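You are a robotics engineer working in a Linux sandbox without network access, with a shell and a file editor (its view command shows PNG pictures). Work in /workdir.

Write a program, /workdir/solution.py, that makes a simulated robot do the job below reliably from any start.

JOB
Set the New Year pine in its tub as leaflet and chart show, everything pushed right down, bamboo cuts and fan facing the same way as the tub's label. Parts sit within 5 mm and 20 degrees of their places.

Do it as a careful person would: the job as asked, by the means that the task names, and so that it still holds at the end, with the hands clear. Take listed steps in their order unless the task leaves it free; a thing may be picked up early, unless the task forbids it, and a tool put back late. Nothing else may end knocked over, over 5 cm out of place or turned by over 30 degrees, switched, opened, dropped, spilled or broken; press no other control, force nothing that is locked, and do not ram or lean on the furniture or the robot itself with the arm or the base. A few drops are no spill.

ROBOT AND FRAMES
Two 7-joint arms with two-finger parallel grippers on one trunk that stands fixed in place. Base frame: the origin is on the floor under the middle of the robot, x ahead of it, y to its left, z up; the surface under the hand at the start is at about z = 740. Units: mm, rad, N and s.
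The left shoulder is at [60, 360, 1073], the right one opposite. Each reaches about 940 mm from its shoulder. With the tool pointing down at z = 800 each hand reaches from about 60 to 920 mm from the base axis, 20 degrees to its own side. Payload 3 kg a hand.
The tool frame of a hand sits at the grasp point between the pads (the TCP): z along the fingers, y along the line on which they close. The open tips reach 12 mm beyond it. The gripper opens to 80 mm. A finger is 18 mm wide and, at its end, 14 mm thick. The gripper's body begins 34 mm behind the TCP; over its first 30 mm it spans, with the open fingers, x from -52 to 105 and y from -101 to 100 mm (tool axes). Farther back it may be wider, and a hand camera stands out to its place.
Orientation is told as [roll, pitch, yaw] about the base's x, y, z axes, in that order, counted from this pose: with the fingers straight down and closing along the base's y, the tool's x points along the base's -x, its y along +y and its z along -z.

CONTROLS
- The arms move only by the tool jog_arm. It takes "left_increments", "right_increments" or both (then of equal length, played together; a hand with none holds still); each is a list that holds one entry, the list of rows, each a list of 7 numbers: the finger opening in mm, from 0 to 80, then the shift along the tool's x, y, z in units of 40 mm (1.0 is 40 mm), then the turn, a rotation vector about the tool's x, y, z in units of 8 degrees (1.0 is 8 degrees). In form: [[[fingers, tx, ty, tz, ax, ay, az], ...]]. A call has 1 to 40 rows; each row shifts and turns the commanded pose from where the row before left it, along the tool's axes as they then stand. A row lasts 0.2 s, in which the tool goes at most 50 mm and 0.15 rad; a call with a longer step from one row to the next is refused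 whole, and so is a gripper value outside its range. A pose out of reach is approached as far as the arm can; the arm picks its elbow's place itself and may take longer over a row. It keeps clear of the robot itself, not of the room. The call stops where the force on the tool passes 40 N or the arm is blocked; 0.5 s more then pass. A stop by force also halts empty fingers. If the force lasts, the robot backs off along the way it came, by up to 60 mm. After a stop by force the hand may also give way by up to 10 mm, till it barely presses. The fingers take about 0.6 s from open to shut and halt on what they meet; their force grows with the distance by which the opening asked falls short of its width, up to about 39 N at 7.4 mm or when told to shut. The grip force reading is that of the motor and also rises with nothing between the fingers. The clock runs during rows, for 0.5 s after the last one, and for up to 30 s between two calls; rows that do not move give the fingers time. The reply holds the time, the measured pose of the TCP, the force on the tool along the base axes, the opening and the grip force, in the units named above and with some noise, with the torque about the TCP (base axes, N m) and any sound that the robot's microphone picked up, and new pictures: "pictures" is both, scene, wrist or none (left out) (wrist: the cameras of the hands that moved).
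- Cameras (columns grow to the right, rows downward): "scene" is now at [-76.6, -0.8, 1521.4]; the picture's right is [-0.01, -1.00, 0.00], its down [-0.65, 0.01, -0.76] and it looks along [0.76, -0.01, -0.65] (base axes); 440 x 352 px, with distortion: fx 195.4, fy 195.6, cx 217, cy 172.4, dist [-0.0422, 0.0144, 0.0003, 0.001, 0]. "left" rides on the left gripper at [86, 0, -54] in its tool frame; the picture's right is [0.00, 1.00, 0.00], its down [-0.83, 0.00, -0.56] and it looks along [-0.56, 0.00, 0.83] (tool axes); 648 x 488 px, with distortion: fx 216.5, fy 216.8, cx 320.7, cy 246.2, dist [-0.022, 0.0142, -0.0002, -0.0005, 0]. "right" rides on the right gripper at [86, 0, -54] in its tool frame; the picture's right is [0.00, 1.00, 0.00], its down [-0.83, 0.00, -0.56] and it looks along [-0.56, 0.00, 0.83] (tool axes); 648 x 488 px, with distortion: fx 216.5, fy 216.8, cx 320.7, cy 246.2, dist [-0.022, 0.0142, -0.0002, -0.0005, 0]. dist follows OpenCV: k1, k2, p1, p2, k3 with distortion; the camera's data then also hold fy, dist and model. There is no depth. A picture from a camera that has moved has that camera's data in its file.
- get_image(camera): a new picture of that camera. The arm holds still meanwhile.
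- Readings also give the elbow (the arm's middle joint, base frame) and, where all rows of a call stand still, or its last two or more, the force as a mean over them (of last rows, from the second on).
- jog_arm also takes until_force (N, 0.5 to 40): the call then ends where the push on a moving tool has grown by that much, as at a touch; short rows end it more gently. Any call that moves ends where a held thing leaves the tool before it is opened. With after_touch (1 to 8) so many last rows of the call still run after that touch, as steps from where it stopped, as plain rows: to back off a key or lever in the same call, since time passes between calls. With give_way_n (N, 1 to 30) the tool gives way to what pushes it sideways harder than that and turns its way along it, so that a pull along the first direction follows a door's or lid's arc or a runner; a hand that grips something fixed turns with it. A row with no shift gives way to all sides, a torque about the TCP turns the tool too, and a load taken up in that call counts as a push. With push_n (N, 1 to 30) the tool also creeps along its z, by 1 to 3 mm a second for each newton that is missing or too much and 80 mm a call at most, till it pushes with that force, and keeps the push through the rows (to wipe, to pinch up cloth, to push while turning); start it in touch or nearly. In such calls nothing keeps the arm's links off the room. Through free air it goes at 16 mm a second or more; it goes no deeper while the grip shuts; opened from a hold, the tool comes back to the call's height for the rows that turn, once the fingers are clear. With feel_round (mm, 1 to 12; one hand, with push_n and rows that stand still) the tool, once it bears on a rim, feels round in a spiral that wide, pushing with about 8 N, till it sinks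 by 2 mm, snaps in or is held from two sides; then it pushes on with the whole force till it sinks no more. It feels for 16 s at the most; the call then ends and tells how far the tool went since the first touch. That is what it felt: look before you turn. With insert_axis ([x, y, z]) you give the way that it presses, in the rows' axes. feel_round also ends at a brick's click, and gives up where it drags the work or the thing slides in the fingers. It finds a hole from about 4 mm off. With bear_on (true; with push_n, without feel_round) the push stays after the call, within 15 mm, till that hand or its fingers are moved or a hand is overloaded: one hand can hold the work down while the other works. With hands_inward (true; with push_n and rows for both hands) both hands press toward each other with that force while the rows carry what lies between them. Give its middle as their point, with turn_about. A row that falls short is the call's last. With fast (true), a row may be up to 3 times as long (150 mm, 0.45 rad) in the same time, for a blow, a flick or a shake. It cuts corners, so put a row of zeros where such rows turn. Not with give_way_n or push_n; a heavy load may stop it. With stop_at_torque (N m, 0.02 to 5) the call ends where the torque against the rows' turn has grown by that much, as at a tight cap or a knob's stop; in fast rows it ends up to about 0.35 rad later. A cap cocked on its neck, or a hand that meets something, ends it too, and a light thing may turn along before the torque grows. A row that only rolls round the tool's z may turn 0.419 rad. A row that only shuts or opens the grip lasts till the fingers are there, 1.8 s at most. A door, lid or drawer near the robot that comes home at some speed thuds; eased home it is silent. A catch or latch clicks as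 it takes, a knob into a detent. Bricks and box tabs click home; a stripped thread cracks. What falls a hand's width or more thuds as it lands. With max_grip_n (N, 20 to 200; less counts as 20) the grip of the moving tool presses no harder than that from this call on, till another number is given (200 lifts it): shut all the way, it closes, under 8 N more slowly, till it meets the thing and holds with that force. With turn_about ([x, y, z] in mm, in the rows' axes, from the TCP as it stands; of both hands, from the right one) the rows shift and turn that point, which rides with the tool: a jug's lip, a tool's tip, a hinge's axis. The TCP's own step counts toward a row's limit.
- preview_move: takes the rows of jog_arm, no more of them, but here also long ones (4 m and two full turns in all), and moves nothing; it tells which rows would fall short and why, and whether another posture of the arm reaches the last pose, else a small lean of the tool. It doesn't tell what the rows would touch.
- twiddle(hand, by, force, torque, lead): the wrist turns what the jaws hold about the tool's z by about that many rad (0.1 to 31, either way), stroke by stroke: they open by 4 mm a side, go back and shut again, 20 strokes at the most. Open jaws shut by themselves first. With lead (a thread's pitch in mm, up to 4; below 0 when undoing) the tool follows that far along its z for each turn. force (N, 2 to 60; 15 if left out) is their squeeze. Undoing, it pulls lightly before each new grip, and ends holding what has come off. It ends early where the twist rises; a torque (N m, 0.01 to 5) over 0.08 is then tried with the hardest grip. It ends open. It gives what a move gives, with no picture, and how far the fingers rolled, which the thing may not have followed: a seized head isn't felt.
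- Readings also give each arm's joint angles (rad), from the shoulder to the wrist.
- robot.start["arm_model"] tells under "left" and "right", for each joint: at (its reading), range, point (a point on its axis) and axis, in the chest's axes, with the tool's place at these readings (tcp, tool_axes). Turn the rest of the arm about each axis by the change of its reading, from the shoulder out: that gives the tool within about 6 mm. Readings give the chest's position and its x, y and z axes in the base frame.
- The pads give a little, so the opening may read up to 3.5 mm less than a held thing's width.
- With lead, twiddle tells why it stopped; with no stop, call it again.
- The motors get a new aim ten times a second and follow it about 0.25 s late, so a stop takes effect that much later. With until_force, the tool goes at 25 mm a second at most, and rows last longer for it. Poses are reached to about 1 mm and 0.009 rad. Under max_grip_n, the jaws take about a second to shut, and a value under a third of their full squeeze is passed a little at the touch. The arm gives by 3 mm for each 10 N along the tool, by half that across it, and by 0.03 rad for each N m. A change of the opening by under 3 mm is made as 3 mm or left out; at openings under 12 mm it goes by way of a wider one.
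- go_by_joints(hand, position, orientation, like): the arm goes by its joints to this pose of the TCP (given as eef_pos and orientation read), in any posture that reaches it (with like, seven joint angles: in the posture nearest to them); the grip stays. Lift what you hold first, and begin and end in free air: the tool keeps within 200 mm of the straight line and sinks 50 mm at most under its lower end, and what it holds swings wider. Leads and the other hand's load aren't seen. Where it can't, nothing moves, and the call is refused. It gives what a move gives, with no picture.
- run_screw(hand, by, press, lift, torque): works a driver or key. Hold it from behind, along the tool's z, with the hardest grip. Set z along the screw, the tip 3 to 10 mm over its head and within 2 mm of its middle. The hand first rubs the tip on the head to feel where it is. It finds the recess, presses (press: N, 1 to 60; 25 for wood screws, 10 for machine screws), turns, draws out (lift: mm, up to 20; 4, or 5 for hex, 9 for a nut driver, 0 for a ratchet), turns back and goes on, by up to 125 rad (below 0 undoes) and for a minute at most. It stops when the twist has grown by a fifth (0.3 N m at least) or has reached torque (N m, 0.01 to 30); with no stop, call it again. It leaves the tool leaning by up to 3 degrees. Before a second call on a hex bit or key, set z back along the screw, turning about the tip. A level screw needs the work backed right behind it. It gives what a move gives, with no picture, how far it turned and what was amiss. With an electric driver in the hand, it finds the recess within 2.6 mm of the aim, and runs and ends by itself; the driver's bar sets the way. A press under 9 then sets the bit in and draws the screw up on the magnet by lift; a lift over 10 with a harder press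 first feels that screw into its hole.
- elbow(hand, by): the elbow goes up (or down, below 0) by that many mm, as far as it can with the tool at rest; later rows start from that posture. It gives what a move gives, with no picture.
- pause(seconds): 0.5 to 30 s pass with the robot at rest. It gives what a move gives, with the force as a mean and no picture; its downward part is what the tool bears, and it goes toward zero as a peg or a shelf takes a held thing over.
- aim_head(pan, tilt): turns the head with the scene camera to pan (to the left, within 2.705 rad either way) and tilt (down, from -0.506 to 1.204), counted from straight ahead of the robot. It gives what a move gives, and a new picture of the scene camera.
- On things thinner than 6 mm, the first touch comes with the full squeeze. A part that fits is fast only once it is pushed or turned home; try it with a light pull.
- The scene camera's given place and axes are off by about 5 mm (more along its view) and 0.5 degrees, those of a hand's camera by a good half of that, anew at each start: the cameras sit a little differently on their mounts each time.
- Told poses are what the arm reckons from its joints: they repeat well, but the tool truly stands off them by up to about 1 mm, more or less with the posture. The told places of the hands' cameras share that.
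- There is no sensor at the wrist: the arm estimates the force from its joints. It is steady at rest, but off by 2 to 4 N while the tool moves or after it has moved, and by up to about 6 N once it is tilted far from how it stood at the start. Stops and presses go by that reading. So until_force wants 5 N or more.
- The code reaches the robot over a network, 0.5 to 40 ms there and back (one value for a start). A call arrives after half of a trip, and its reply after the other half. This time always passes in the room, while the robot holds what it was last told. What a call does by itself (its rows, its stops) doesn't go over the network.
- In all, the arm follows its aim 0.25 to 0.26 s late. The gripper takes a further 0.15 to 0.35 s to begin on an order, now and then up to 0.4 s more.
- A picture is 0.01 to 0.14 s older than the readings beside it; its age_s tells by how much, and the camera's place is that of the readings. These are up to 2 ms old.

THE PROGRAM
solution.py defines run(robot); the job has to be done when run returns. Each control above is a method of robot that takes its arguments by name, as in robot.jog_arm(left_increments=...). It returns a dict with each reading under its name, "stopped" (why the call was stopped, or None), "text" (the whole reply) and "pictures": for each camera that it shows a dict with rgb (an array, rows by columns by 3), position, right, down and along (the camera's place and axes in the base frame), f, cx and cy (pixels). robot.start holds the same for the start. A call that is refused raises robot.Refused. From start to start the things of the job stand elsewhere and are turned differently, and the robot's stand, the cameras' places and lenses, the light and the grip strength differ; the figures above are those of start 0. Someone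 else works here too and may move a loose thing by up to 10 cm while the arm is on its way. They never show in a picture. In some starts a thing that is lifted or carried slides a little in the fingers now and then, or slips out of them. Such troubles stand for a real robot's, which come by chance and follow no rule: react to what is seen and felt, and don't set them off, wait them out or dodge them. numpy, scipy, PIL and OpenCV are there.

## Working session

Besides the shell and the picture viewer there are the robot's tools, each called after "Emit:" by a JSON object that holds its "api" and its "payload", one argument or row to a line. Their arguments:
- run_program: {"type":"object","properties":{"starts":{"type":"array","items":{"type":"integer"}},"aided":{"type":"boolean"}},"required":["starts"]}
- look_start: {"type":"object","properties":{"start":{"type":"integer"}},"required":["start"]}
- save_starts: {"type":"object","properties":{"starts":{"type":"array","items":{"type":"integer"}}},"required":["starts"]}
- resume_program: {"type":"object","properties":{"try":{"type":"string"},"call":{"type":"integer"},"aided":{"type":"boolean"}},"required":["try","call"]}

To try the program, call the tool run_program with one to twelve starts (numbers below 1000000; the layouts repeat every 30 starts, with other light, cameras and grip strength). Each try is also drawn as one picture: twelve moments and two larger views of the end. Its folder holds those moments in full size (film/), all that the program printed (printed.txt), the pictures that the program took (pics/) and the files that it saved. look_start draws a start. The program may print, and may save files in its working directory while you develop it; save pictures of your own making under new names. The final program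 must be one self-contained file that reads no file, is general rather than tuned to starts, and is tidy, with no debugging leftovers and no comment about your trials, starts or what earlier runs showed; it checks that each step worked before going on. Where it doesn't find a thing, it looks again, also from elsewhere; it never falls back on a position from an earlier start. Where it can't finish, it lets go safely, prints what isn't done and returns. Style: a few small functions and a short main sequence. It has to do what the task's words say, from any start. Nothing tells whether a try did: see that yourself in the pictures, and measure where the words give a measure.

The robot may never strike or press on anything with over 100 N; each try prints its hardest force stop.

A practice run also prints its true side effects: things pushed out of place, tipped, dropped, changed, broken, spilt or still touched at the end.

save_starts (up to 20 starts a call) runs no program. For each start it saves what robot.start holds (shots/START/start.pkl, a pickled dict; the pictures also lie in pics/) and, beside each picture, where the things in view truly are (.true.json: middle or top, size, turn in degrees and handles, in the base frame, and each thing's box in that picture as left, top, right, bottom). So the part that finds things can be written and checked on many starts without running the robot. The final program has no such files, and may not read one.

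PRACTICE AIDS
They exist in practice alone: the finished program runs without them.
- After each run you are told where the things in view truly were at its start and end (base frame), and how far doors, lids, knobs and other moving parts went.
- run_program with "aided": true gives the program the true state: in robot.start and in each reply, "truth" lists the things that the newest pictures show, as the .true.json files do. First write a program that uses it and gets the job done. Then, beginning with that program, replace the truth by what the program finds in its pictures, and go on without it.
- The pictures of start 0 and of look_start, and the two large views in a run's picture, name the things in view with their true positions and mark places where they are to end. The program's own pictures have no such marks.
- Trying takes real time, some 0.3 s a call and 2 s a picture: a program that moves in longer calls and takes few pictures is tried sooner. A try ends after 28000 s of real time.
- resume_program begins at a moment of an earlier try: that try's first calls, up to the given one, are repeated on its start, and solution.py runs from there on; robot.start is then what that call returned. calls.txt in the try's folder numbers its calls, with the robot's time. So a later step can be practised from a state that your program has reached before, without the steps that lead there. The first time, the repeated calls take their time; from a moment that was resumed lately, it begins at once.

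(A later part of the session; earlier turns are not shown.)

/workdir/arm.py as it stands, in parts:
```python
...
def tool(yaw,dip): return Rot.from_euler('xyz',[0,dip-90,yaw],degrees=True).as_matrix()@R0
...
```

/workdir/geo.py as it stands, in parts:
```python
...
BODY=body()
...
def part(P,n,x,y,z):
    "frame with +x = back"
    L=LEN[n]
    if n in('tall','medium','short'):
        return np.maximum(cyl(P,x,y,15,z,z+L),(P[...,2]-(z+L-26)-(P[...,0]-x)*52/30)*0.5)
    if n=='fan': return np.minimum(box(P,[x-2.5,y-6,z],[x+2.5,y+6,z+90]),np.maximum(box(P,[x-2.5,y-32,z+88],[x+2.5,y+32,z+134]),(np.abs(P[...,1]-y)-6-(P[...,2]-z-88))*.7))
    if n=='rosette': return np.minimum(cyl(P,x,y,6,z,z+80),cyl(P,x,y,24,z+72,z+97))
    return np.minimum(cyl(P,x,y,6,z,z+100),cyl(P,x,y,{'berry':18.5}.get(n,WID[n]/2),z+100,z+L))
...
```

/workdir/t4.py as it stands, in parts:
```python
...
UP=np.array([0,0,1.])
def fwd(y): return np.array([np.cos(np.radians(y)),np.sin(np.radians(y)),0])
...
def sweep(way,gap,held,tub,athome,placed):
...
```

```bash
cd /workdir; cat > t5.py <<'EOF'
from t4 import *
placed={k:k for k in ('tall','short','medium')}
for h,dip in ((22,50),(18,55),(18,60),(16,65)):
  out=[]
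  for ya in (0,10,20,30,40):
    w=[]
    for tub in [(692,-52,-35),(773,-52,-35),(692,-52,35),(730,-60,0)]:
        R=tool(ya,dip); G=np.array([770,-200,748+205-h])-3*fwd(ya); look=G-45*fwd(ya)+45*UP
        w.append(sweep([(look,R),(G,R)],64,None,tub,['plum','berry','rosette'],{**placed,'pineR':'pineR'})[:2])
    out.append((ya,min(w)))
  print(h,dip,out, round(part(BODY@R.T+G-[770,-200,748],'pineR',0,0,0).min(),1))
EOF
python t5.py
```

```text
22 50 [(0, (np.float64(-17.9), 'pineR*')), (10, (np.float64(-13.7), 'pineR*')), (20, (np.float64(-7.0), 'pineR*')), (30, (np.float64(1.7), 'pineR*')), (40, (np.float64(6.7), 'pineR*'))] 6.3
18 55 [(0, (np.float64(-17.1), 'pineR*')), (10, (np.float64(-16.7), 'pineR*')), (20, (np.float64(-7.0), 'pineR*')), (30, (np.float64(1.7), 'pineR*')), (40, (np.float64(6.7), 'pineR*'))] 9.7
18 60 [(0, (np.float64(-18.0), 'pineR*')), (10, (np.float64(-18.2), 'pineR*')), (20, (np.float64(-7.0), 'pineR*')), (30, (np.float64(1.7), 'pineR*')), (40, (np.float64(6.7), 'pineR*'))] 9.9
16 65 [(0, (np.float64(-16.8), 'pineR*')), (10, (np.float64(-17.8), 'pineR*')), (20, (np.float64(-9.5), 'pineR*')), (30, (np.float64(1.7), 'pineR*')), (40, (np.float64(6.7), 'pineR*'))] 12.6
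```

```bash
cd /workdir; sed -i "s/{\*\*placed,'pineR':'pineR'}/placed/; s/(0,10,20,30,40)/(0,5,10,20,30)/" t5.py; python t5.py | sed 's/np.float64//g'
```

```text
22 50 [(0, ((0.7), 'berry')), (5, ((1.1), 'berry')), (10, ((1.0), 'berry')), (20, ((1.7), 'berry')), (30, ((15.1), 'plum'))] 6.3
18 55 [(0, ((4.0), 'short*')), (5, ((6.0), 'short*')), (10, ((7.1), 'short*')), (20, ((13.8), 'tall*')), (30, ((22.1), 'plum'))] 9.7
18 60 [(0, ((4.0), 'short*')), (5, ((6.0), 'short*')), (10, ((7.0), 'short*')), (20, ((12.6), 'tall*')), (30, ((24.0), 'tall*'))] 9.9
16 65 [(0, ((4.0), 'short*')), (5, ((6.0), 'short*')), (10, ((7.0), 'short*')), (20, ((11.6), 'tall*')), (30, ((21.3), 'tall*'))] 12.6
```

```bash
cd /workdir; mkdir -p dev; cat > dev/v2.py <<'EOF'
import numpy as np, cv2, pickle
from collections import namedtuple
from scipy.spatial.transform import Rotation as Rot
UP=np.array([0,0,1.]); DOWNWARD=np.diag([-1.,1,-1])
def tool(yaw,dip): return Rot.from_euler('xyz',[0,dip-90,yaw],degrees=True).as_matrix()@DOWNWARD
def ahead(yaw): return np.array([np.cos(np.radians(yaw)),np.sin(np.radians(yaw)),0])
LOG=[]; N=[0]; TRUTH={}; HANDS={}; CUR=['']
def note(r,tag,side):
    N[0]+=1
    for t in r.get('truth') or []:
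        n=t['name']
        if n=='pine sprig':
            n=min(('pineR','pineL'),key=lambda k:np.linalg.norm(np.array(TRUTH[k]['centre'])-t['centre'])) if 'pineL' in TRUTH else n
        TRUTH[n]=t
    LOG.append(dict(n=N[0],tag=tag,part=CUR[0],side=side,truth=r.get('truth'),**{k:v for k,v in r.items() if k.startswith(('left_','right_','clock','stopped'))}))
class Hand:
    def __init__(s,robot,side):
        s.robot,s.side,s.sg,s.opening=robot,side,1 if side=='left' else -1,80.
        s.read(robot.start)
    def read(s,r):
        s.r=r; s.p=np.array(r[s.side+'_eef_pos'],float); s.R=Rot.from_euler('xyz',r[s.side+'_orientation']).as_matrix()@DOWNWARD
        s.f=np.array(r[s.side+'_wrist_force']); s.q=np.array(r[s.side+'_joint angles']); s.gap=r[s.side+'_finger_gap']
        return r
    def move(s,*way,step=40,tag='',**kw):
        p,R,rows=s.p,s.R,[]
        for p1,R1 in way:
            p1=np.array(p1,float); rv=Rot.from_matrix(R.T@R1).as_rotvec()
            n=int(max(1,np.ceil(np.linalg.norm(p1-p)/step),np.ceil(np.linalg.norm(rv)/.13)))
            for i in range(n):
                Ri=R@Rot.from_rotvec(rv*i/n).as_matrix()
                rows.append([float(x) for x in (s.opening,*(Ri.T@(p1-p)/n/40),*(np.degrees(rv)/n/8))])
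            p,R=p1,R1
        for i in range(0,len(rows),40):
            r=s.read(s.robot.jog_arm(**{s.side+'_increments':[rows[i:i+40]]},**kw)); note(r,tag,s.side)
            if r['stopped']: break
        e=s.p-p; rv=np.degrees(Rot.from_matrix(s.R@R.T).as_rotvec())
        print(N[0],tag,s.side[0],s.p,'e',e.round(1),'r',rv.round(1),'F',s.f,'g',s.gap,r[s.side+'_grasp_force'],'q',s.q.round(1),(r['stopped'] or '')[:110])
        for l in r['text'].split('\n'):
            if 'sound' in l.lower() or 'heard' in l.lower(): print('   SOUND',l)
        return r
    def grip(s,opening,**kw):
        s.opening=opening
        r=s.read(s.robot.jog_arm(**{s.side+'_increments':[[[opening,0,0,0,0,0,0]]]},**kw)); note(r,'grip',s.side)
        print(N[0],'grip',s.side[0],s.gap,r[s.side+'_grasp_force'],s.f,r['stopped'] or '')
        return r
    def park(s,reset=False,**kw):
        p,R=np.array([450,330*s.sg,1170.]),tool(-15*s.sg,65)
        s.move((p,R),tag='park',**kw)
        if reset and max(abs(s.q[0]),abs(s.q[2]),abs(s.q[4]))>1.2:
            try:
                r=s.read(s.robot.go_by_joints(hand=s.side,position=p.tolist(),orientation=Rot.from_matrix(R@DOWNWARD).as_euler('xyz').tolist(),like=[0.1,-0.7,0.1,2.7,0,0.7,0.2])); note(r,'reset',s.side)
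                print(N[0],'reset',s.side[0],s.p,s.q.round(1),r['clock'])
            except s.robot.Refused as e: print('REFUSED',e)
Part=namedtuple('Part','name side length width hole h dip back pick place')
PARTS=[Part('tall bamboo','left',300,30,(0,46),50,55,3,-15,-15),Part('short bamboo','left',205,30,(19,12),54,45,4,-8,-8),Part('medium bamboo','left',250,30,(-19,12),48,50,3,-30,-30),
Part('pineR','right',205,40,(60,20),22,45,3,35,52),Part('pineL','right',205,40,(0,-56),22,50,3,-5,20),Part('pineL','left',205,40,(-60,20),22,45,3,-25,-58),
Part('gold fan','left',134,12,(0,-16),60,45,6,0,0),Part('purple rosette','right',97,48,(0,-56),10,50,2,5,0),Part('red berry sprig','right',163,34,(52,-28),22,50,2,10,20),Part('plum blossom sprig','right',183,35,(-52,-28),22,50,2,5,12)]
def tubpose():
    t=TRUTH['straw tub']; return np.array([*t['centre'][:2],840.]),t['yaw']+90
def holeat(uv):
    c,a=tubpose(); return c+uv[1]*ahead(a)+uv[0]*ahead(a-90)
def cam(p,yaw,dip):
    R=tool(yaw,dip); return np.array(p,float)-R@[86,0,-54],R
def inhand(a,P,tag):
    t=TRUTH[P.name]; c=a.R.T@(t['centre']-a.p); V=tool(0,P.dip)
    off=V@c-[P.back,0,P.h-P.length/2]
    print('   INHAND',tag,P.name,off.round(1),'tilt',t['tilt'],'yaw',t['yaw'],'foot',t['foot_top_z'],'tub',tubpose())
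    return off
def transfer(a,b,P):
    CUR[0]=P.name; print('=====',P.name,a.side)
    t=TRUTH[P.name]; staged=t['foot_top_z'][0]>780
    base=holeat((0,-56))-50*UP if staged else np.array([np.round(t['centre'][0]/10)*10,np.round(t['centre'][1]/20)*20,748.])
    d=np.array(t['centre'])-base; d/=np.linalg.norm(d); reach=P.length-P.h
    yaw=P.pick+(tubpose()[1] if staged else 0); R=tool(yaw,P.dip); G=base+d*reach-P.back*ahead(yaw)
    a.opening=min(80,P.width+24); look=G-45*ahead(yaw)+45*UP
    above=look-40*ahead(yaw); above[2]=max(look[2]+40,1060)
    a.move((above,R),(look,R),tag='look',pictures='wrist')
    a.move((G,R),step=20,tag='at'); a.grip(0,pictures='wrist'); inhand(a,P,'gripped')
    a.move((a.p+(55 if staged else 42)*UP,R),step=15,tag='out')
    top=G+((900 if a.side=='left' else 965)-base[2])*UP; V=tool(0,P.dip); S=np.array([520,150*a.sg,880.])
    a.move((top,R),([520,*top[1:]],R),(S+reach*UP,V),tag='station',pictures='wrist'); inhand(a,P,'station')
    b.move(cam(S-300*ahead(72*a.sg)+110*UP,72*a.sg,55),tag='watch',pictures='wrist'); off=inhand(a,P,'watch')
    b.park(pictures='wrist')
    if np.linalg.norm(off)>60: print('LOST'); return False
    k=reach/(P.length/2-P.h) if P.length/2-P.h>30 else 1
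    foot=V.T@(np.array([P.back,0,-reach])+off*[min(k,2.5),min(k,2.5),1]*(np.linalg.norm(off[:2])>1))
    for attempt in range(3):
        yaw=tubpose()[1]+P.place; R=tool(yaw,P.dip); H=holeat(P.hole); T=H-R@foot; pre=T-70*ahead(yaw)+60*UP
        a.move(([min(520,pre[0]),pre[1]/2+a.p[1]/2,pre[2]],R),(pre,R),tag='prehover',pictures='wrist'); inhand(a,P,'pre')
        if np.linalg.norm(holeat(P.hole)-H)<2: break
        print('TUB MOVED')
    a.move((T+25*UP,R),step=25,tag='hover',pictures='wrist'); inhand(a,P,'hover')
    for dx,dy in [(0,0),(3,0),(-3,0),(0,3),(0,-3),(6,0),(-6,0),(4,4),(4,-4),(-4,4),(-4,-4)]:
        aim=holeat(P.hole)+dx*ahead(yaw)+dy*ahead(yaw+90)
        a.move((aim+7*UP-R@foot,R),step=10,tag='near')
        e=aim-a.p-a.R@foot
        a.move((a.p+e*[1,1,0]-3*UP,a.R),(a.p+e*[1,1,0]-70*UP,a.R),step=5,until_force=8,tag='down',pictures='wrist')
        f=a.p+a.R@foot-aim; print('   DEPTH',P.name,(dx,dy),'e',e.round(1),'foot',f.round(1)); inhand(a,P,'down')
        if f[2]<-15: break
        a.move((a.p+12*UP,a.R),step=10,tag='up')
    else:
        print('MISSED'); return False
    a.grip(min(80,P.width+16))
    off=a.p-60*R[:,2]; away=off-70*ahead(yaw); away[2]=max(off[2]+30,1060)
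    a.move((off,R),step=20,tag='off'); a.move((away,R),tag='away',pictures='wrist')
    t=TRUTH[P.name]; print('   END',P.name,(np.array(t['centre'])-holeat(P.hole)).round(1),'yaw',t['yaw']+90-tubpose()[1],'tilt',t['tilt'],t['foot_top_z'],tubpose())
    a.park(reset=True)
    return True
def run(robot):
    try:
        note(robot.start,'start',''); N[0]=0
        TRUTH['pineR']=dict(centre=[770,-200,850]); TRUTH['pineL']=dict(centre=[770,-360,850]); note(robot.start,'start',''); N[0]=0
        H={s:Hand(robot,s) for s in ('left','right')}
        for a in H.values():
            a.move(([a.p[0]-20,a.p[1],max(a.p[2],1120)],a.R),tag='rise'); a.park(reset=True,pictures='wrist')
        for a in H.values():
            c=tubpose()[0]
            for y in (380,200): a.move(cam([450,y*a.sg,1020],0,70),tag='survey',pictures='wrist')
            for yaw,dip,d,z in ((-50,55,130,175),(-25,88,110,190),(5,55,130,175)):
                yaw*=a.sg; a.move(cam(c-d*ahead(yaw)+z*UP,yaw,dip),tag='calib',pictures='wrist')
            a.park(reset=True)
        for P in PARTS:
            a=H[P.side]; b=H['left' if P.side=='right' else 'right']
            if not transfer(a,b,P): break
    finally:
        pickle.dump(LOG,open('log.pkl','wb'))
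EOF
cp dev/v2.py solution.py; python -c "import solution"
```

```text
(no output)
```

Emit:
{"api": "run_program", "payload": {
  "starts": [0],
  "aided": true
}}

```text
start 0: the program ran to its end; ended at 167 s after 83 calls; force stops 0; side effects: kd pine2 is still touched; picture: runs/009_start0/film.png
truly, at the start (base frame, mm): straw tub middle [756.0, -9.0, 790.0], turned -69.0 degrees; tall bamboo middle [770.0, 360.0, 898.0], turned -90.0 degrees; medium bamboo middle [770.0, 200.0, 873.0], turned -90.0 degrees; short bamboo middle [770.0, 280.0, 850.0], turned -90.0 degrees; pine sprig middle [772.0, -199.0, 851.0], turned -90.0 degrees; pine sprig middle [770.0, -358.0, 851.0], turned -90.0 degrees; gold fan middle [629.0, 220.0, 815.0], turned -90.0 degrees; plum blossom sprig middle [770.0, -280.0, 839.0], turned -90.0 degrees; red berry sprig middle [630.0, -220.0, 829.0], turned -90.0 degrees; purple rosette middle [630.0, -320.0, 796.0], turned -90.0 degrees
truly, at the end (base frame, mm): straw tub middle [756.0, -9.0, 790.0], turned -69.0 degrees; tall bamboo middle [799.0, 8.0, 940.0], turned -69.0 degrees; medium bamboo middle [761.0, 13.0, 915.0], turned -65.0 degrees; short bamboo middle [774.0, -22.0, 892.0], turned -66.0 degrees; pine sprig middle [797.0, -53.0, 893.0], turned -52.0 degrees; pine sprig middle [521.0, -150.0, 957.0], turned -75.0 degrees; gold fan middle [629.0, 220.0, 815.0], turned -90.0 degrees; plum blossom sprig middle [770.0, -280.0, 839.0], turned -90.0 degrees; red berry sprig middle [630.0, -220.0, 829.0], turned -90.0 degrees; purple rosette middle [630.0, -320.0, 796.0], turned -90.0 degrees
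 
   INHAND hover pineR [-1.5 -0.2  0.6] tilt 2 yaw -52.0 foot [862.0, 1069.0] tub (array([756.,  -9., 840.]), 21.0)
71 near r [ 797.3  -57.1 1028.7] e [-0.2  1.  -0.1] r [-0.2  0.1  0.3] F [-0.4  0.1 -1.2] g 38.9 39.4 q [ 2.8 -0.9 -2.2  1.4 -0.   0.6 -1.1] 
72 down r [797.3 -57.1 972.8] e [-0.3  0.4 14.1] r [ 0.3 -0.2 -0.1] F [ 0.   2.7 -0.5] g 38.9 39.1 q [ 2.8 -1.  -2.2  1.5 -0.   0.6 -1.1] stopped in row 14 (right hand): the force on the tool changed by as much as was asked; the commanded pose now 
   DEPTH pineR (0, 0) e [ 0.3 -0.4 -6.9] foot [  0.2   1.2 -49. ]
   INHAND down pineR [-1.9 -0.2  0.7] tilt 2 yaw -52.0 foot [789.0, 996.0] tub (array([756.,  -9., 840.]), 21.0)
73 grip r 55.9 0.0 [ 0.2  0.1 -2.1] 
74 off r [ 785.   -98.5 1015.8] e [-0.1  0.1  0.6] r [-0.1 -0.1  0.1] F [ 0.1 -0.1 -1.5] g 55.9 0.1 q [ 2.6 -0.9 -2.1  1.6 -0.   0.6 -1.1] 
75 away r [ 764.7 -164.5 1059.7] e [ 0.1  1.  -0.3] r [-0.1 -0.1  0.1] F [-0.6  1.4 -0.7] g 55.9 0.0 q [ 2.4 -0.8 -2.   1.7  0.   0.7 -1.2] 
   END pineR [ 0.8  4.8 53. ] yaw 17.0 tilt 3 [789.0, 996.0] (array([756.,  -9., 840.]), 21.0)
76 park r [ 450.3 -330.4 1168. ] e [ 0.3 -0.4 -2. ] r [ 0.1  0.2 -0.1] F [ 0.2  0.7 -0.3] g 55.9 0.2 q [ 0.5 -0.8 -0.4  2.6 -0.3  0.9  0.1] 
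===== pineL right
77 look r [ 722.2 -351.2  977.8] e [0.  1.1 1.8] r [0.4 0.3 0.2] F [ 0.5 -0.3  1.1] g 63.7 0.0 q [ 0.3  0.3 -0.3  2.2 -0.1 -0.1  0.2] 
78 at r [ 766.9 -357.2  932.1] e [-0.1 -1.   1.1] r [-0.1 -0.1  0.1] F [ 0.8 -0.7  0.1] g 63.7 0.0 q [ 0.2  0.5 -0.2  2.  -0.1 -0.1  0.2] 
79 grip r 38.9 39.3 [ 1.6 -0.3 -0.6] 
   INHAND gripped pineL [-0.2 -1.7  0.3] tilt 1 yaw -90.0 foot [748.0, 953.0] tub (array([756.,  -9., 840.]), 21.0)
80 out r [ 767.4 -356.9  972.9] e [ 0.2  0.  -0.3] r [-0.3 -0.3 -0.2] F [ 0.2 -0.7 -0.3] g 37.3 38.5 q [ 0.2  0.4 -0.2  2.1 -0.1 -0.   0.2] 
81 station r [ 519.8 -150.1 1064.5] e [-0.2 -0.1  1.5] r [ 0.3  0.1 -0.1] F [-0.1  0.3 -0.7] g 37.3 39.1 q [-0.1 -0.3  0.5  2.6 -0.6  0.2  1. ] 
   INHAND station pineL [ 247.9 -208.3 -117.6] tilt 1 yaw -80.0 foot [763.0, 968.0] tub (array([756.,  -9., 840.]), 21.0)
82 watch l [458.6  38.3 994.7] e [-0.  -0.6 -0.4] r [ 0.2 -0.4  0.1] F [ 0.2 -0.4  0.3] g 45.9 0.1 q [ 0.3 -0.1  0.4  2.5  1.1  0.4 -1.5] 
   INHAND watch pineL [ 247.9 -208.3 -117.6] tilt 1 yaw -80.0 foot [763.0, 968.0] tub (array([756.,  -9., 840.]), 21.0)
83 park l [ 450.5  331.6 1169.4] e [ 0.5  1.6 -0.6] r [-0.2  0.3 -0.1] F [ 0.4  0.1 -1.3] g 45.9 0.1 q [-0.3 -0.8  0.3  2.6  0.5  0.9 -0.5] 
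LOST
```

```bash
cd /workdir; python - <<'EOF'
s=open('dev/v2.py').read()
old=s[s.index("        if n=='pine sprig':"):s.index("        TRUTH[n]=t")]
s=s.replace(old,"""        if n=='pine sprig' and 'pineL' in TRUTH:
            dist=lambda k:np.linalg.norm(np.array(TRUTH[k]['centre'])-t['centre'])
            n=min(('pineR','pineL'),key=dist)
            if dist(n)>12 and CUR[0] in ('pineR','pineL'): n=CUR[0]
""")
open('dev/v2.py','w').write(s)
EOF
cp dev/v2.py solution.py; cut -c1-190 runs/009_start0/printed.txt | head -95
```

```text
1 rise l [ 519.8  283.4 1119.7] e [ 0.2 -0.1 -0.3] r [ 0.  -0.1  0. ] F [ 1.5  0.4 -1.5] g 79.9 0.0 q [ 0.1 -0.3  0.1  2.2  0.   1.2  0.1] 
2 park l [ 449.7  330.2 1170.7] e [-0.3  0.2  0.7] r [-0.1  0.1 -0.1] F [-0.2 -0.3 -1.1] g 79.9 0.0 q [ 0.1 -0.8 -0.1  2.7  0.   0.9 -0.2] 
3 rise r [ 557.9 -203.6 1119.9] e [ 0.2  0.2 -0.1] r [ 0.  -0.1  0. ] F [ 0.8 -1.9 -1.6] g 79.9 0.1 q [ 0.2 -0.1  0.1  2.1  0.   1.2  0.3] 
4 park r [ 449.7 -329.8 1170.2] e [-0.3  0.2  0.2] r [0.2 0.1 0.1] F [-0.5  0.1 -1.1] g 79.9 0.0 q [ 0.2 -0.8 -0.1  2.7  0.   0.8 -0.2] 
5 survey l [549.4 380.5 998.1] e [ 0.1  0.5 -0.6] r [ 0.2 -0.1  0.1] F [0.2 0.5 0.2] g 79.9 0.1 q [ 0.  -0.2 -0.1  2.6 -0.   0.4 -0. ] 
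6 survey l [549.  199.6 999.3] e [-0.3 -0.4  0.6] r [ 0.3 -0.1  0.2] F [ 1.8  1.3 -1.6] g 79.9 0.1 q [ 0.1 -0.1  0.2  2.5 -0.2  0.4  0.5] 
7 calib l [ 736.6   13.2 1021. ] e [-1.   0.3  0.9] r [-0.4 -0.  -0.2] F [-0.6  0.7 -0.6] g 79.9 0.1 q [ 0.   0.5  0.5  1.7  0.1  0.4 -0.5] 
8 calib l [7.359e+02 8.000e-01 9.789e+02] e [-0.   0.4 -0.1] r [-0.1 -0.1  0.2] F [ 0.  -0.7  0.1] g 79.9 0.0 q [ 0.4  0.8  0.2  1.1 -0.1  1.2  0.1] 
9 calib l [ 727.7  -12.6 1019.4] e [ 0.2 -1.1 -0.7] r [ 0.2  0.4 -0.3] F [-1.1  0.4  0.4] g 79.9 0.1 q [ 0.7  0.5 -0.2  1.6 -0.5  0.6  1. ] 
10 park l [ 450.8  329.7 1168.4] e [ 0.8 -0.3 -1.6] r [-0.3 -0.1  0.1] F [ 1.1 -0.6  0.2] g 79.9 0.1 q [ 0.5 -0.9 -0.4  2.6 -0.3  0.9  0.1] 
11 survey r [ 549.9 -381.6  998.6] e [ 0.6 -1.6 -0.1] r [-0.3  0.  -0.4] F [ 0.1 -0.2 -1.9] g 79.9 0.0 q [ 0.  -0.2 -0.1  2.6 -0.   0.4 -0. ] 
12 survey r [ 548.7 -199.7  999.3] e [-0.6  0.3  0.6] r [-0.1  0.  -0. ] F [-1.7 -0.9 -1.5] g 79.9 0.1 q [ 0.1 -0.1  0.2  2.5 -0.2  0.4  0.5] 
13 calib r [ 736.2  -31.1 1020.8] e [-1.4 -0.2  0.7] r [ 0.1 -0.2  0.4] F [-1.6 -0.8 -1.8] g 79.9 0.1 q [ 0.   0.5  0.5  1.8  0.1  0.4 -0.6] 
14 calib r [735.6 -17.  978.7] e [-0.3  1.4 -0.3] r [-0.1 -0.1 -0.3] F [ 0.1  0.3 -2.4] g 79.9 0.0 q [ 0.4  0.8  0.1  1.2 -0.1  1.2  0.1] 
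15 calib r [ 727.6   -6.3 1020.1] e [0.1 0.2 0. ] r [0.3 0.5 0.4] F [ 0.2 -0.3 -0.4] g 79.9 0.1 q [ 0.7  0.5 -0.2  1.7 -0.5  0.5  1. ] 
16 park r [ 449.5 -329.4 1168.5] e [-0.5  0.6 -1.5] r [-0.1 -0.7  0.1] F [ 1.7 -0.2 -1.4] g 79.9 0.0 q [ 0.5 -0.9 -0.4  2.7 -0.4  0.9  0.1] 
===== tall bamboo left
17 look l [ 722.7  373.3 1044.3] e [-0.9  0.9  1.3] r [ 0.5  0.1 -0. ] F [ 0.1  0.9 -0.2] g 54.0 0.1 q [ 0.9  0.3 -1.   2.1  1.   0.5 -1. ] 
18 at l [767.4 360.7 997.6] e [ 0.3 -0.1 -0.4] r [-0.1  0.1 -0.1] F [ 0.8  1.7 -1.7] g 54.0 0.1 q [ 0.8  0.5 -0.8  1.9  1.2  0.5 -1.1] 
19 grip l 29.2 39.1 [ 0.8  1.9 -2.2] 
   INHAND gripped tall bamboo [-0.2  0.6  0.5] tilt 0 yaw -90.0 foot [748.0, 1048.0] tub (array([756.,  -9., 840.]), 21.0)
20 out l [ 766.9  361.4 1039.5] e [-0.5  1.1  0. ] r [ 0.  -0.3 -0.1] F [ 0.7  1.3 -2. ] g 29.2 38.9 q [ 0.8  0.5 -0.9  1.9  1.1  0.5 -1. ] 
21 station l [ 521.5  149.3 1131.5] e [ 1.5 -0.7  1.5] r [-0.1  0.2  0.1] F [ 0.   0.5 -2.3] g 29.2 39.5 q [ 0.5 -0.4 -0.   2.5 -0.5  0.5  0.9] 
   INHAND station tall bamboo [-0.2 -0.1  0.5] tilt 0 yaw -75.0 foot [882.0, 1182.0] tub (array([756.,  -9., 840.]), 21.0)
22 watch r [457.5 -39.3 995.9] e [-1.1 -0.4  0.8] r [-0.1  0.4 -0.1] F [ 0.3 -0.9 -2.2] g 79.9 0.1 q [ 1.9 -0.4 -1.3  2.6  0.   0.2 -0.8] 
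   INHAND watch tall bamboo [-1.2 -0.1  0.5] tilt 0 yaw -75.0 foot [882.0, 1182.0] tub (array([756.,  -9., 840.]), 21.0)
23 park r [ 449.4 -330.8 1169.2] e [-0.6 -0.8 -0.8] r [ 0.1  0.  -0.2] F [-0.3  0.1 -2. ] g 79.9 0.1 q [ 0.5 -0.9 -0.4  2.6 -0.4  0.9  0.1] 
24 prehover l [7.2950e+02 3.0000e-01 1.1503e+03] e [ 0.1 -0.   0.8] r [-0.1 -0.   0.2] F [ 0.2  1.9 -0.7] g 29.2 38.7 q [ 0.5  0.4  0.1  1.5 -0.6  0.8  1. ] 
   INHAND pre tall bamboo [-0.5  0.6  0.7] tilt 0 yaw -69.0 foot [901.0, 1201.0] tub (array([756.,  -9., 840.]), 21.0)
25 hover l [ 799.4    7.9 1114.5] e [0.4 0.3 0. ] r [-0.1 -0.2 -0.2] F [ 0.4  0.8 -1.6] g 29.2 39.0 q [ 0.4  0.6  0.1  1.2 -0.5  0.8  0.9] 
   INHAND hover tall bamboo [-0.8 -0.   0.5] tilt 0 yaw -69.0 foot [865.0, 1165.0] tub (array([756.,  -9., 840.]), 21.0)
26 near l [ 798.8    7.3 1095.3] e [-0.2 -0.3 -1.2] r [0.1 0.2 0.2] F [ 0.4  0.3 -1.7] g 29.2 39.2 q [ 0.4  0.6  0.1  1.3 -0.5  0.8  0.9] 
27 down l [ 799.6    7.4 1039.7] e [-0.4  0.1 14.4] r [-0.1 -0.  -0.1] F [ 2.3 -2.3 -0.5] g 29.2 39.2 q [ 0.5  0.7  0.   1.3 -0.6  0.7  0.9] stopped in row 15 (left hand): the force on the t
   DEPTH tall bamboo (0, 0) e [ 1.2  0.  -5.8] foot [ -0.3  -0.3 -49.8]
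   INHAND down tall bamboo [-1.2  0.4  0.3] tilt 1 yaw -69.0 foot [790.0, 1090.0] tub (array([756.,  -9., 840.]), 21.0)
28 grip l 46.2 0.0 [ 2.4 -2.1 -0.7] 
29 off l [ 765.3    3.8 1088.2] e [-0.1  0.1 -0.6] r [-0.   0.2  0.1] F [ 0.8  1.2 -1. ] g 46.2 0.1 q [ 0.5  0.5  0.1  1.4 -0.6  0.7  1. ] 
30 away l [ 696.5   -3.2 1118. ] e [ 0.7  0.4 -0.8] r [-0.1 -0.4 -0.3] F [-1.1 -0.2 -1. ] g 46.2 0.1 q [ 0.5  0.3  0.1  1.7 -0.6  0.7  1. ] 
   END tall bamboo [  0.1   0.5 100. ] yaw 0.0 tilt 0 [790.0, 1090.0] (array([756.,  -9., 840.]), 21.0)
31 park l [ 448.4  328.6 1172.6] e [-1.6 -1.4  2.6] r [-0.1  0.  -0.1] F [ 0.4  1.1 -0.7] g 46.2 0.1 q [ 0.4 -0.8 -0.3  2.6 -0.2  0.9 -0. ] 
===== short bamboo left
32 look l [721.7 289.4 944.1] e [0.2 2.6 0.1] r [0.4 0.  0.2] F [1.3 2.1 0. ] g 54.0 0.1 q [ 0.4  0.5 -0.2  1.9  2.  -0.  -1.9] 
33 at l [765.2 279.8 898.8] e [-0.8 -0.8 -0.2] r [-0.1  0.3  0.2] F [ 0.4  2.2 -1.3] g 54.0 0.0 q [ 0.4  0.6 -0.1  1.7  2.  -0.  -1.9] 
34 grip l 28.9 39.0 [ 0.4  1.9 -1.6] 
   INHAND gripped short bamboo [ 0.8 -0.3  1.3] tilt 0 yaw -90.0 foot [748.0, 953.0] tub (array([756.,  -9., 840.]), 21.0)
35 out l [765.1 279.3 940.4] e [-0.4 -0.7  0.2] r [-0.  -0.2 -0.3] F [ 1.2 -0.2 -1.1] g 28.9 39.4 q [ 0.2  0.6  0.   1.8  1.7 -0.1 -1.6] 
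36 station l [ 520.5  151.3 1031.2] e [0.5 1.3 0.2] r [-0.1  0.1 -0. ] F [ 0.9  1.5 -2.1] g 28.6 38.6 q [-0.7 -0.5  1.3  2.7  0.4 -0.1  0.3] 
   INHAND station short bamboo [ 1.6 -0.2  1.3] tilt 0 yaw -79.0 foot [881.0, 1086.0] tub (array([756.,  -9., 840.]), 21.0)
37 watch r [457.6 -38.9 994.4] e [-1.  -0.  -0.7] r [-0.1  0.   0.3] F [-0.2 -1.   0.3] g 79.9 0.0 q [ 1.9 -0.4 -1.3  2.6  0.1  0.1 -0.8] 
   INHAND watch short bamboo [ 1.6 -0.2  1.3] tilt 0 yaw -79.0 foot [882.0, 1087.0] tub (array([756.,  -9., 840.]), 21.0)
38 park r [ 449.7 -329.4 1170.1] e [-0.3  0.6  0.1] r [ 0.1 -0.1 -0.2] F [ 0.2 -0.1 -1.1] g 79.9 0.1 q [ 0.5 -0.9 -0.4  2.6 -0.3  0.9  0.1] 
39 prehover l [ 698.   -39.8 1050.4] e [ 0.  -0.3  0.7] r [-0.  0.  0.] F [-1.2  0.2 -0.8] g 28.6 38.8 q [-1.6 -0.9  1.9  1.7  0.4  0.5  0.7] 
   INHAND pre short bamboo [ 1.1 -0.3  1.1] tilt 0 yaw -66.0 foot [900.0, 1105.0] tub (array([756.,  -9., 840.]), 21.0)
40 hover l [ 766.   -23.5 1014.1] e [-0.2  0.2 -0.6] r [-0.1  0.  -0.1] F [-0.3 -0.9 -1.9] g 28.6 39.5 q [-1.8 -1.   2.1  1.5  0.4  0.5  0.7] 
   INHAND hover short bamboo [ 1.  -0.6  0.4] tilt 0 yaw -66.0 foot [864.0, 1069.0] tub (array([756.,  -9., 840.]), 21.0)
41 near l [766.7 -24.6 996.3] e [ 0.5 -0.9 -0.4] r [-0.  0.  0.] F [-0.5  0.9 -2.3] g 28.6 39.2 q [-1.8 -1.1  2.1  1.5  0.4  0.5  0.7] 
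42 down l [766.6 -23.3 940.1] e [ 0.4  0.4 13.8] r [-0.  -0.5  0. ] F [ 0.7  1.3 -1.7] g 28.6 38.8 q [-1.8 -1.1  2.1  1.5  0.5  0.4  0.7] stopped in row 15 (left hand): the force on the tool
   DEPTH short bamboo (0, 0) e [-0.5  0.9 -6.6] foot [  1.7   0.4 -49.5]
   INHAND down short bamboo [1.1 0.1 1.4] tilt 1 yaw -66.0 foot [790.0, 995.0] tub (array([756.,  -9., 840.]), 21.0)
43 grip l 45.6 0.1 [ 1.4  0.8 -2.4] 
44 off l [724.8 -32.8 983. ] e [ 0.2 -0.1  0.4] r [ 0.4 -0.  -0. ] F [ 0.  -0.7 -0.1] g 45.6 0.2 q [-1.7 -1.   2.   1.6  0.5  0.4  0.7] 
45 away l [ 655.9  -48.2 1059.3] e [-0.5  0.3 -0.7] r [-0.1  0.1 -0.1] F [-0.2  2.  -1.2] g 45.6 0.0 q [-1.4 -0.9  1.8  1.8  0.4  0.5  0.7] 
   END short bamboo [-0.   0.4 52. ] yaw 3.0 tilt 0 [790.0, 995.0] (array([756.,  -9., 840.]), 21.0)
46 park l [ 449.7  328.6 1170.6] e [-0.3 -1.4  0.6] r [-0.  -0.1  0.1] F [ 1.1 -0.7 -0.9] g 45.6 0.0 q [-0.3 -0.8  0.3  2.6  0.4  0.9 -0.5] 
===== medium bamboo left
47 look l [727.7 225.4 994.3] e [-0.7  1.4 -0.7] r [-0.1 -0.1  0.1] F [ 1.7 -1.1 -1.4] g 53.7 0.1 q [-0.1  0.3  0.4  2.1  0.7  0.1 -1. ] 
48 at l [767.6 201.7 949.3] e [ 0.2  0.2 -0.7] r [0.  0.  0.1] F [-0.5  1.5 -0.4] g 53.7 0.1 q [-0.   0.5  0.3  1.9  0.7  0.1 -1. ] 
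49 grip l 29.2 38.7 [ 0.4  2.  -1.4] 
   INHAND gripped medium bamboo [ 0.1 -0.8  0.7] tilt 0 yaw -90.0 foot [748.0, 998.0] tub (array([756.,  -9., 840.]), 21.0)
50 out l [767.7 201.6 990.8] e [ 0.  -0.2 -0.5] r [-0.2 -0.  -0.4] F [ 1.5  0.7 -1.9] g 29.2 38.8 q [-0.   0.4  0.3  1.9  0.6  0.1 -0.9] 
51 station l [ 520.7  149.5 1084.2] e [ 0.7 -0.5  2.2] r [ 0.1  0.2 -0. ] F [ 1.5  0.7 -2. ] g 28.9 38.9 q [-0.5 -0.6  1.   2.6  0.4  0.2  0.2] 
   INHAND station medium bamboo [1.6 0.3 0.8] tilt 0 yaw -56.0 foot [882.0, 1133.0] tub (array([756.,  -9., 840.]), 21.0)
52 watch r [457.9 -39.1 994. ] e [-0.7 -0.2 -1.1] r [-0.2 -0.2  0.3] F [-0.2 -0.2 -1.3] g 79.9 0.0 q [ 1.9 -0.4 -1.3  2.6  0.1  0.1 -0.8] 
   INHAND watch medium bamboo [0.6 0.3 0.8] tilt 1 yaw -56.0 foot [882.0, 1133.0] tub (array([756.,  -9., 840.]), 21.0)
53 park r [ 450.  -331.2 1169.7] e [ 0.  -1.2 -0.3] r [ 0.3  0.2 -0.1] F [-0.1 -0.2 -1.2] g 79.9 0.0 q [ 0.5 -0.8 -0.4  2.6 -0.3  0.9  0.1] 
54 prehover l [ 688.6   24.3 1102.3] e [ 0.3 -0.2  0.3] r [-0.3  0.1  0. ] F [-0.3 -1.2 -2.4] g 28.9 38.8 q [-1.7 -0.4  2.1  1.9  0.3  0.3  0.2] 
   INHAND pre medium bamboo [1.4 0.8 0.7] tilt 0 yaw -65.0 foot [901.0, 1151.0] tub (array([756.,  -9., 840.]), 21.0)
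55 hover l [ 757.    14.1 1066.6] e [-0.4  0.6 -0.4] r [ 0.3 -0.3  0.1] F [-0.6 -0.2 -1. ] g 28.9 38.5 q [-2.  -0.6  2.3  1.7  0.4  0.4  0.1] 
   INHAND hover medium bamboo [1.7 0.2 0.4] tilt 1 yaw -65.0 foot [865.0, 1115.0] tub (array([756.,  -9., 840.]), 21.0)
56 near l [ 758.2   14.  1049.1] e [0.8 0.5 0.1] r [-0.2  0.2  0.2] F [ 0.1  1.6 -1.8] g 28.9 39.2 q [-2.  -0.7  2.3  1.7  0.5  0.3  0.1] 
57 down l [757.9  13.6 991.5] e [-0.3 -0.6 12.4] r [0. 0. 0.] F [ 0.5 -1.2  0.7] g 28.9 38.8 q [-2.  -0.7  2.4  1.7  0.5  0.2  0.1] stopped in row 15 (left hand): the force on the tool chang
   DEPTH medium bamboo (0, 0) e [-0.   0.2 -7.1] foot [ -0.3  -0.6 -50.5]
   INHAND down medium bamboo [0.4 0.2 0.5] tilt 0 yaw -65.0 foot [790.0, 1040.0] tub (array([756.,  -9., 840.]), 21.0)
58 grip l 45.9 0.1 [ 0.7 -1.2  0. ] 
59 off l [ 719.6   20.3 1036.4] e [-0.2  0.7 -1.1] r [ 0.1  0.1 -0. ] F [ 1.2  0.4 -2.6] g 45.9 0.1 q [-1.9 -0.6  2.3  1.8  0.4  0.2  0.1] 
60 away l [ 651.1   30.5 1067.7] e [ 0.4 -0.1  0.2] r [-0.3 -0.2 -0.2] F [ 0.1 -0.4 -0.7] g 45.9 0.1 q [-1.5 -0.4  2.   2.1  0.3  0.2  0.2] 
   END medium bamboo [ 0.6 -0.  75. ] yaw 4.0 tilt 0 [790.0, 1040.0] (array([756.,  -9., 840.]), 21.0)
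61 park l [ 449.   328.9 1171.1] e [-1.  -1.1  1.1] r [-0.1 -0.2 -0.1] F [ 0.3  0.4 -0.6] g 45.9 0.0 q [-0.3 -0.8  0.3  2.6  0.5  0.9 -0.5] 
===== pineR right
62 look r [ 734.3 -225.1  976.3] e [0.1 0.7 0.3] r [-0.1  0.   0.2] F [ 0.  -0.2  0. ] g 64.0 0.1 q [ 2.5 -0.6 -2.3  2.1  0.1 -0.  -0.7] 
63 at r [ 771.4 -200.5  931. ] e [ 0.3 -0.6  0. ] r [-0.   0.2 -0.1] F [-0.6  0.1 -0.2] g 64.0 0.1 q [ 2.7 -0.7 -2.4  2.   0.1 -0.1 -0.7] 
64 grip r 38.9 39.2 [-0.5 -0.3 -0.1] 
   INHAND gripped pineR [-1.4  0.4  0.9] tilt 2 yaw -90.0 foot [747.0, 954.0] tub (array([756.,  -9., 840.]), 21.0)
65 out r [ 770.7 -200.5  972.8] e [-0.2 -0.4  0.2] r [-0.1 -0.  -0.1] F [-0.2 -0.3  0.2] g 38.9 38.8 q [ 2.7 -0.6 -2.4  2.   0.1 -0.  -0.7] 
66 station r [ 520.5 -149.8 1063.3] e [0.5 0.2 0.3] r [0.2 0.1 0.2] F [1.2 0.1 0.6] g 38.9 38.6 q [ 2.3  1.  -1.8  2.6  1.4  0.4 -0.4] 
```

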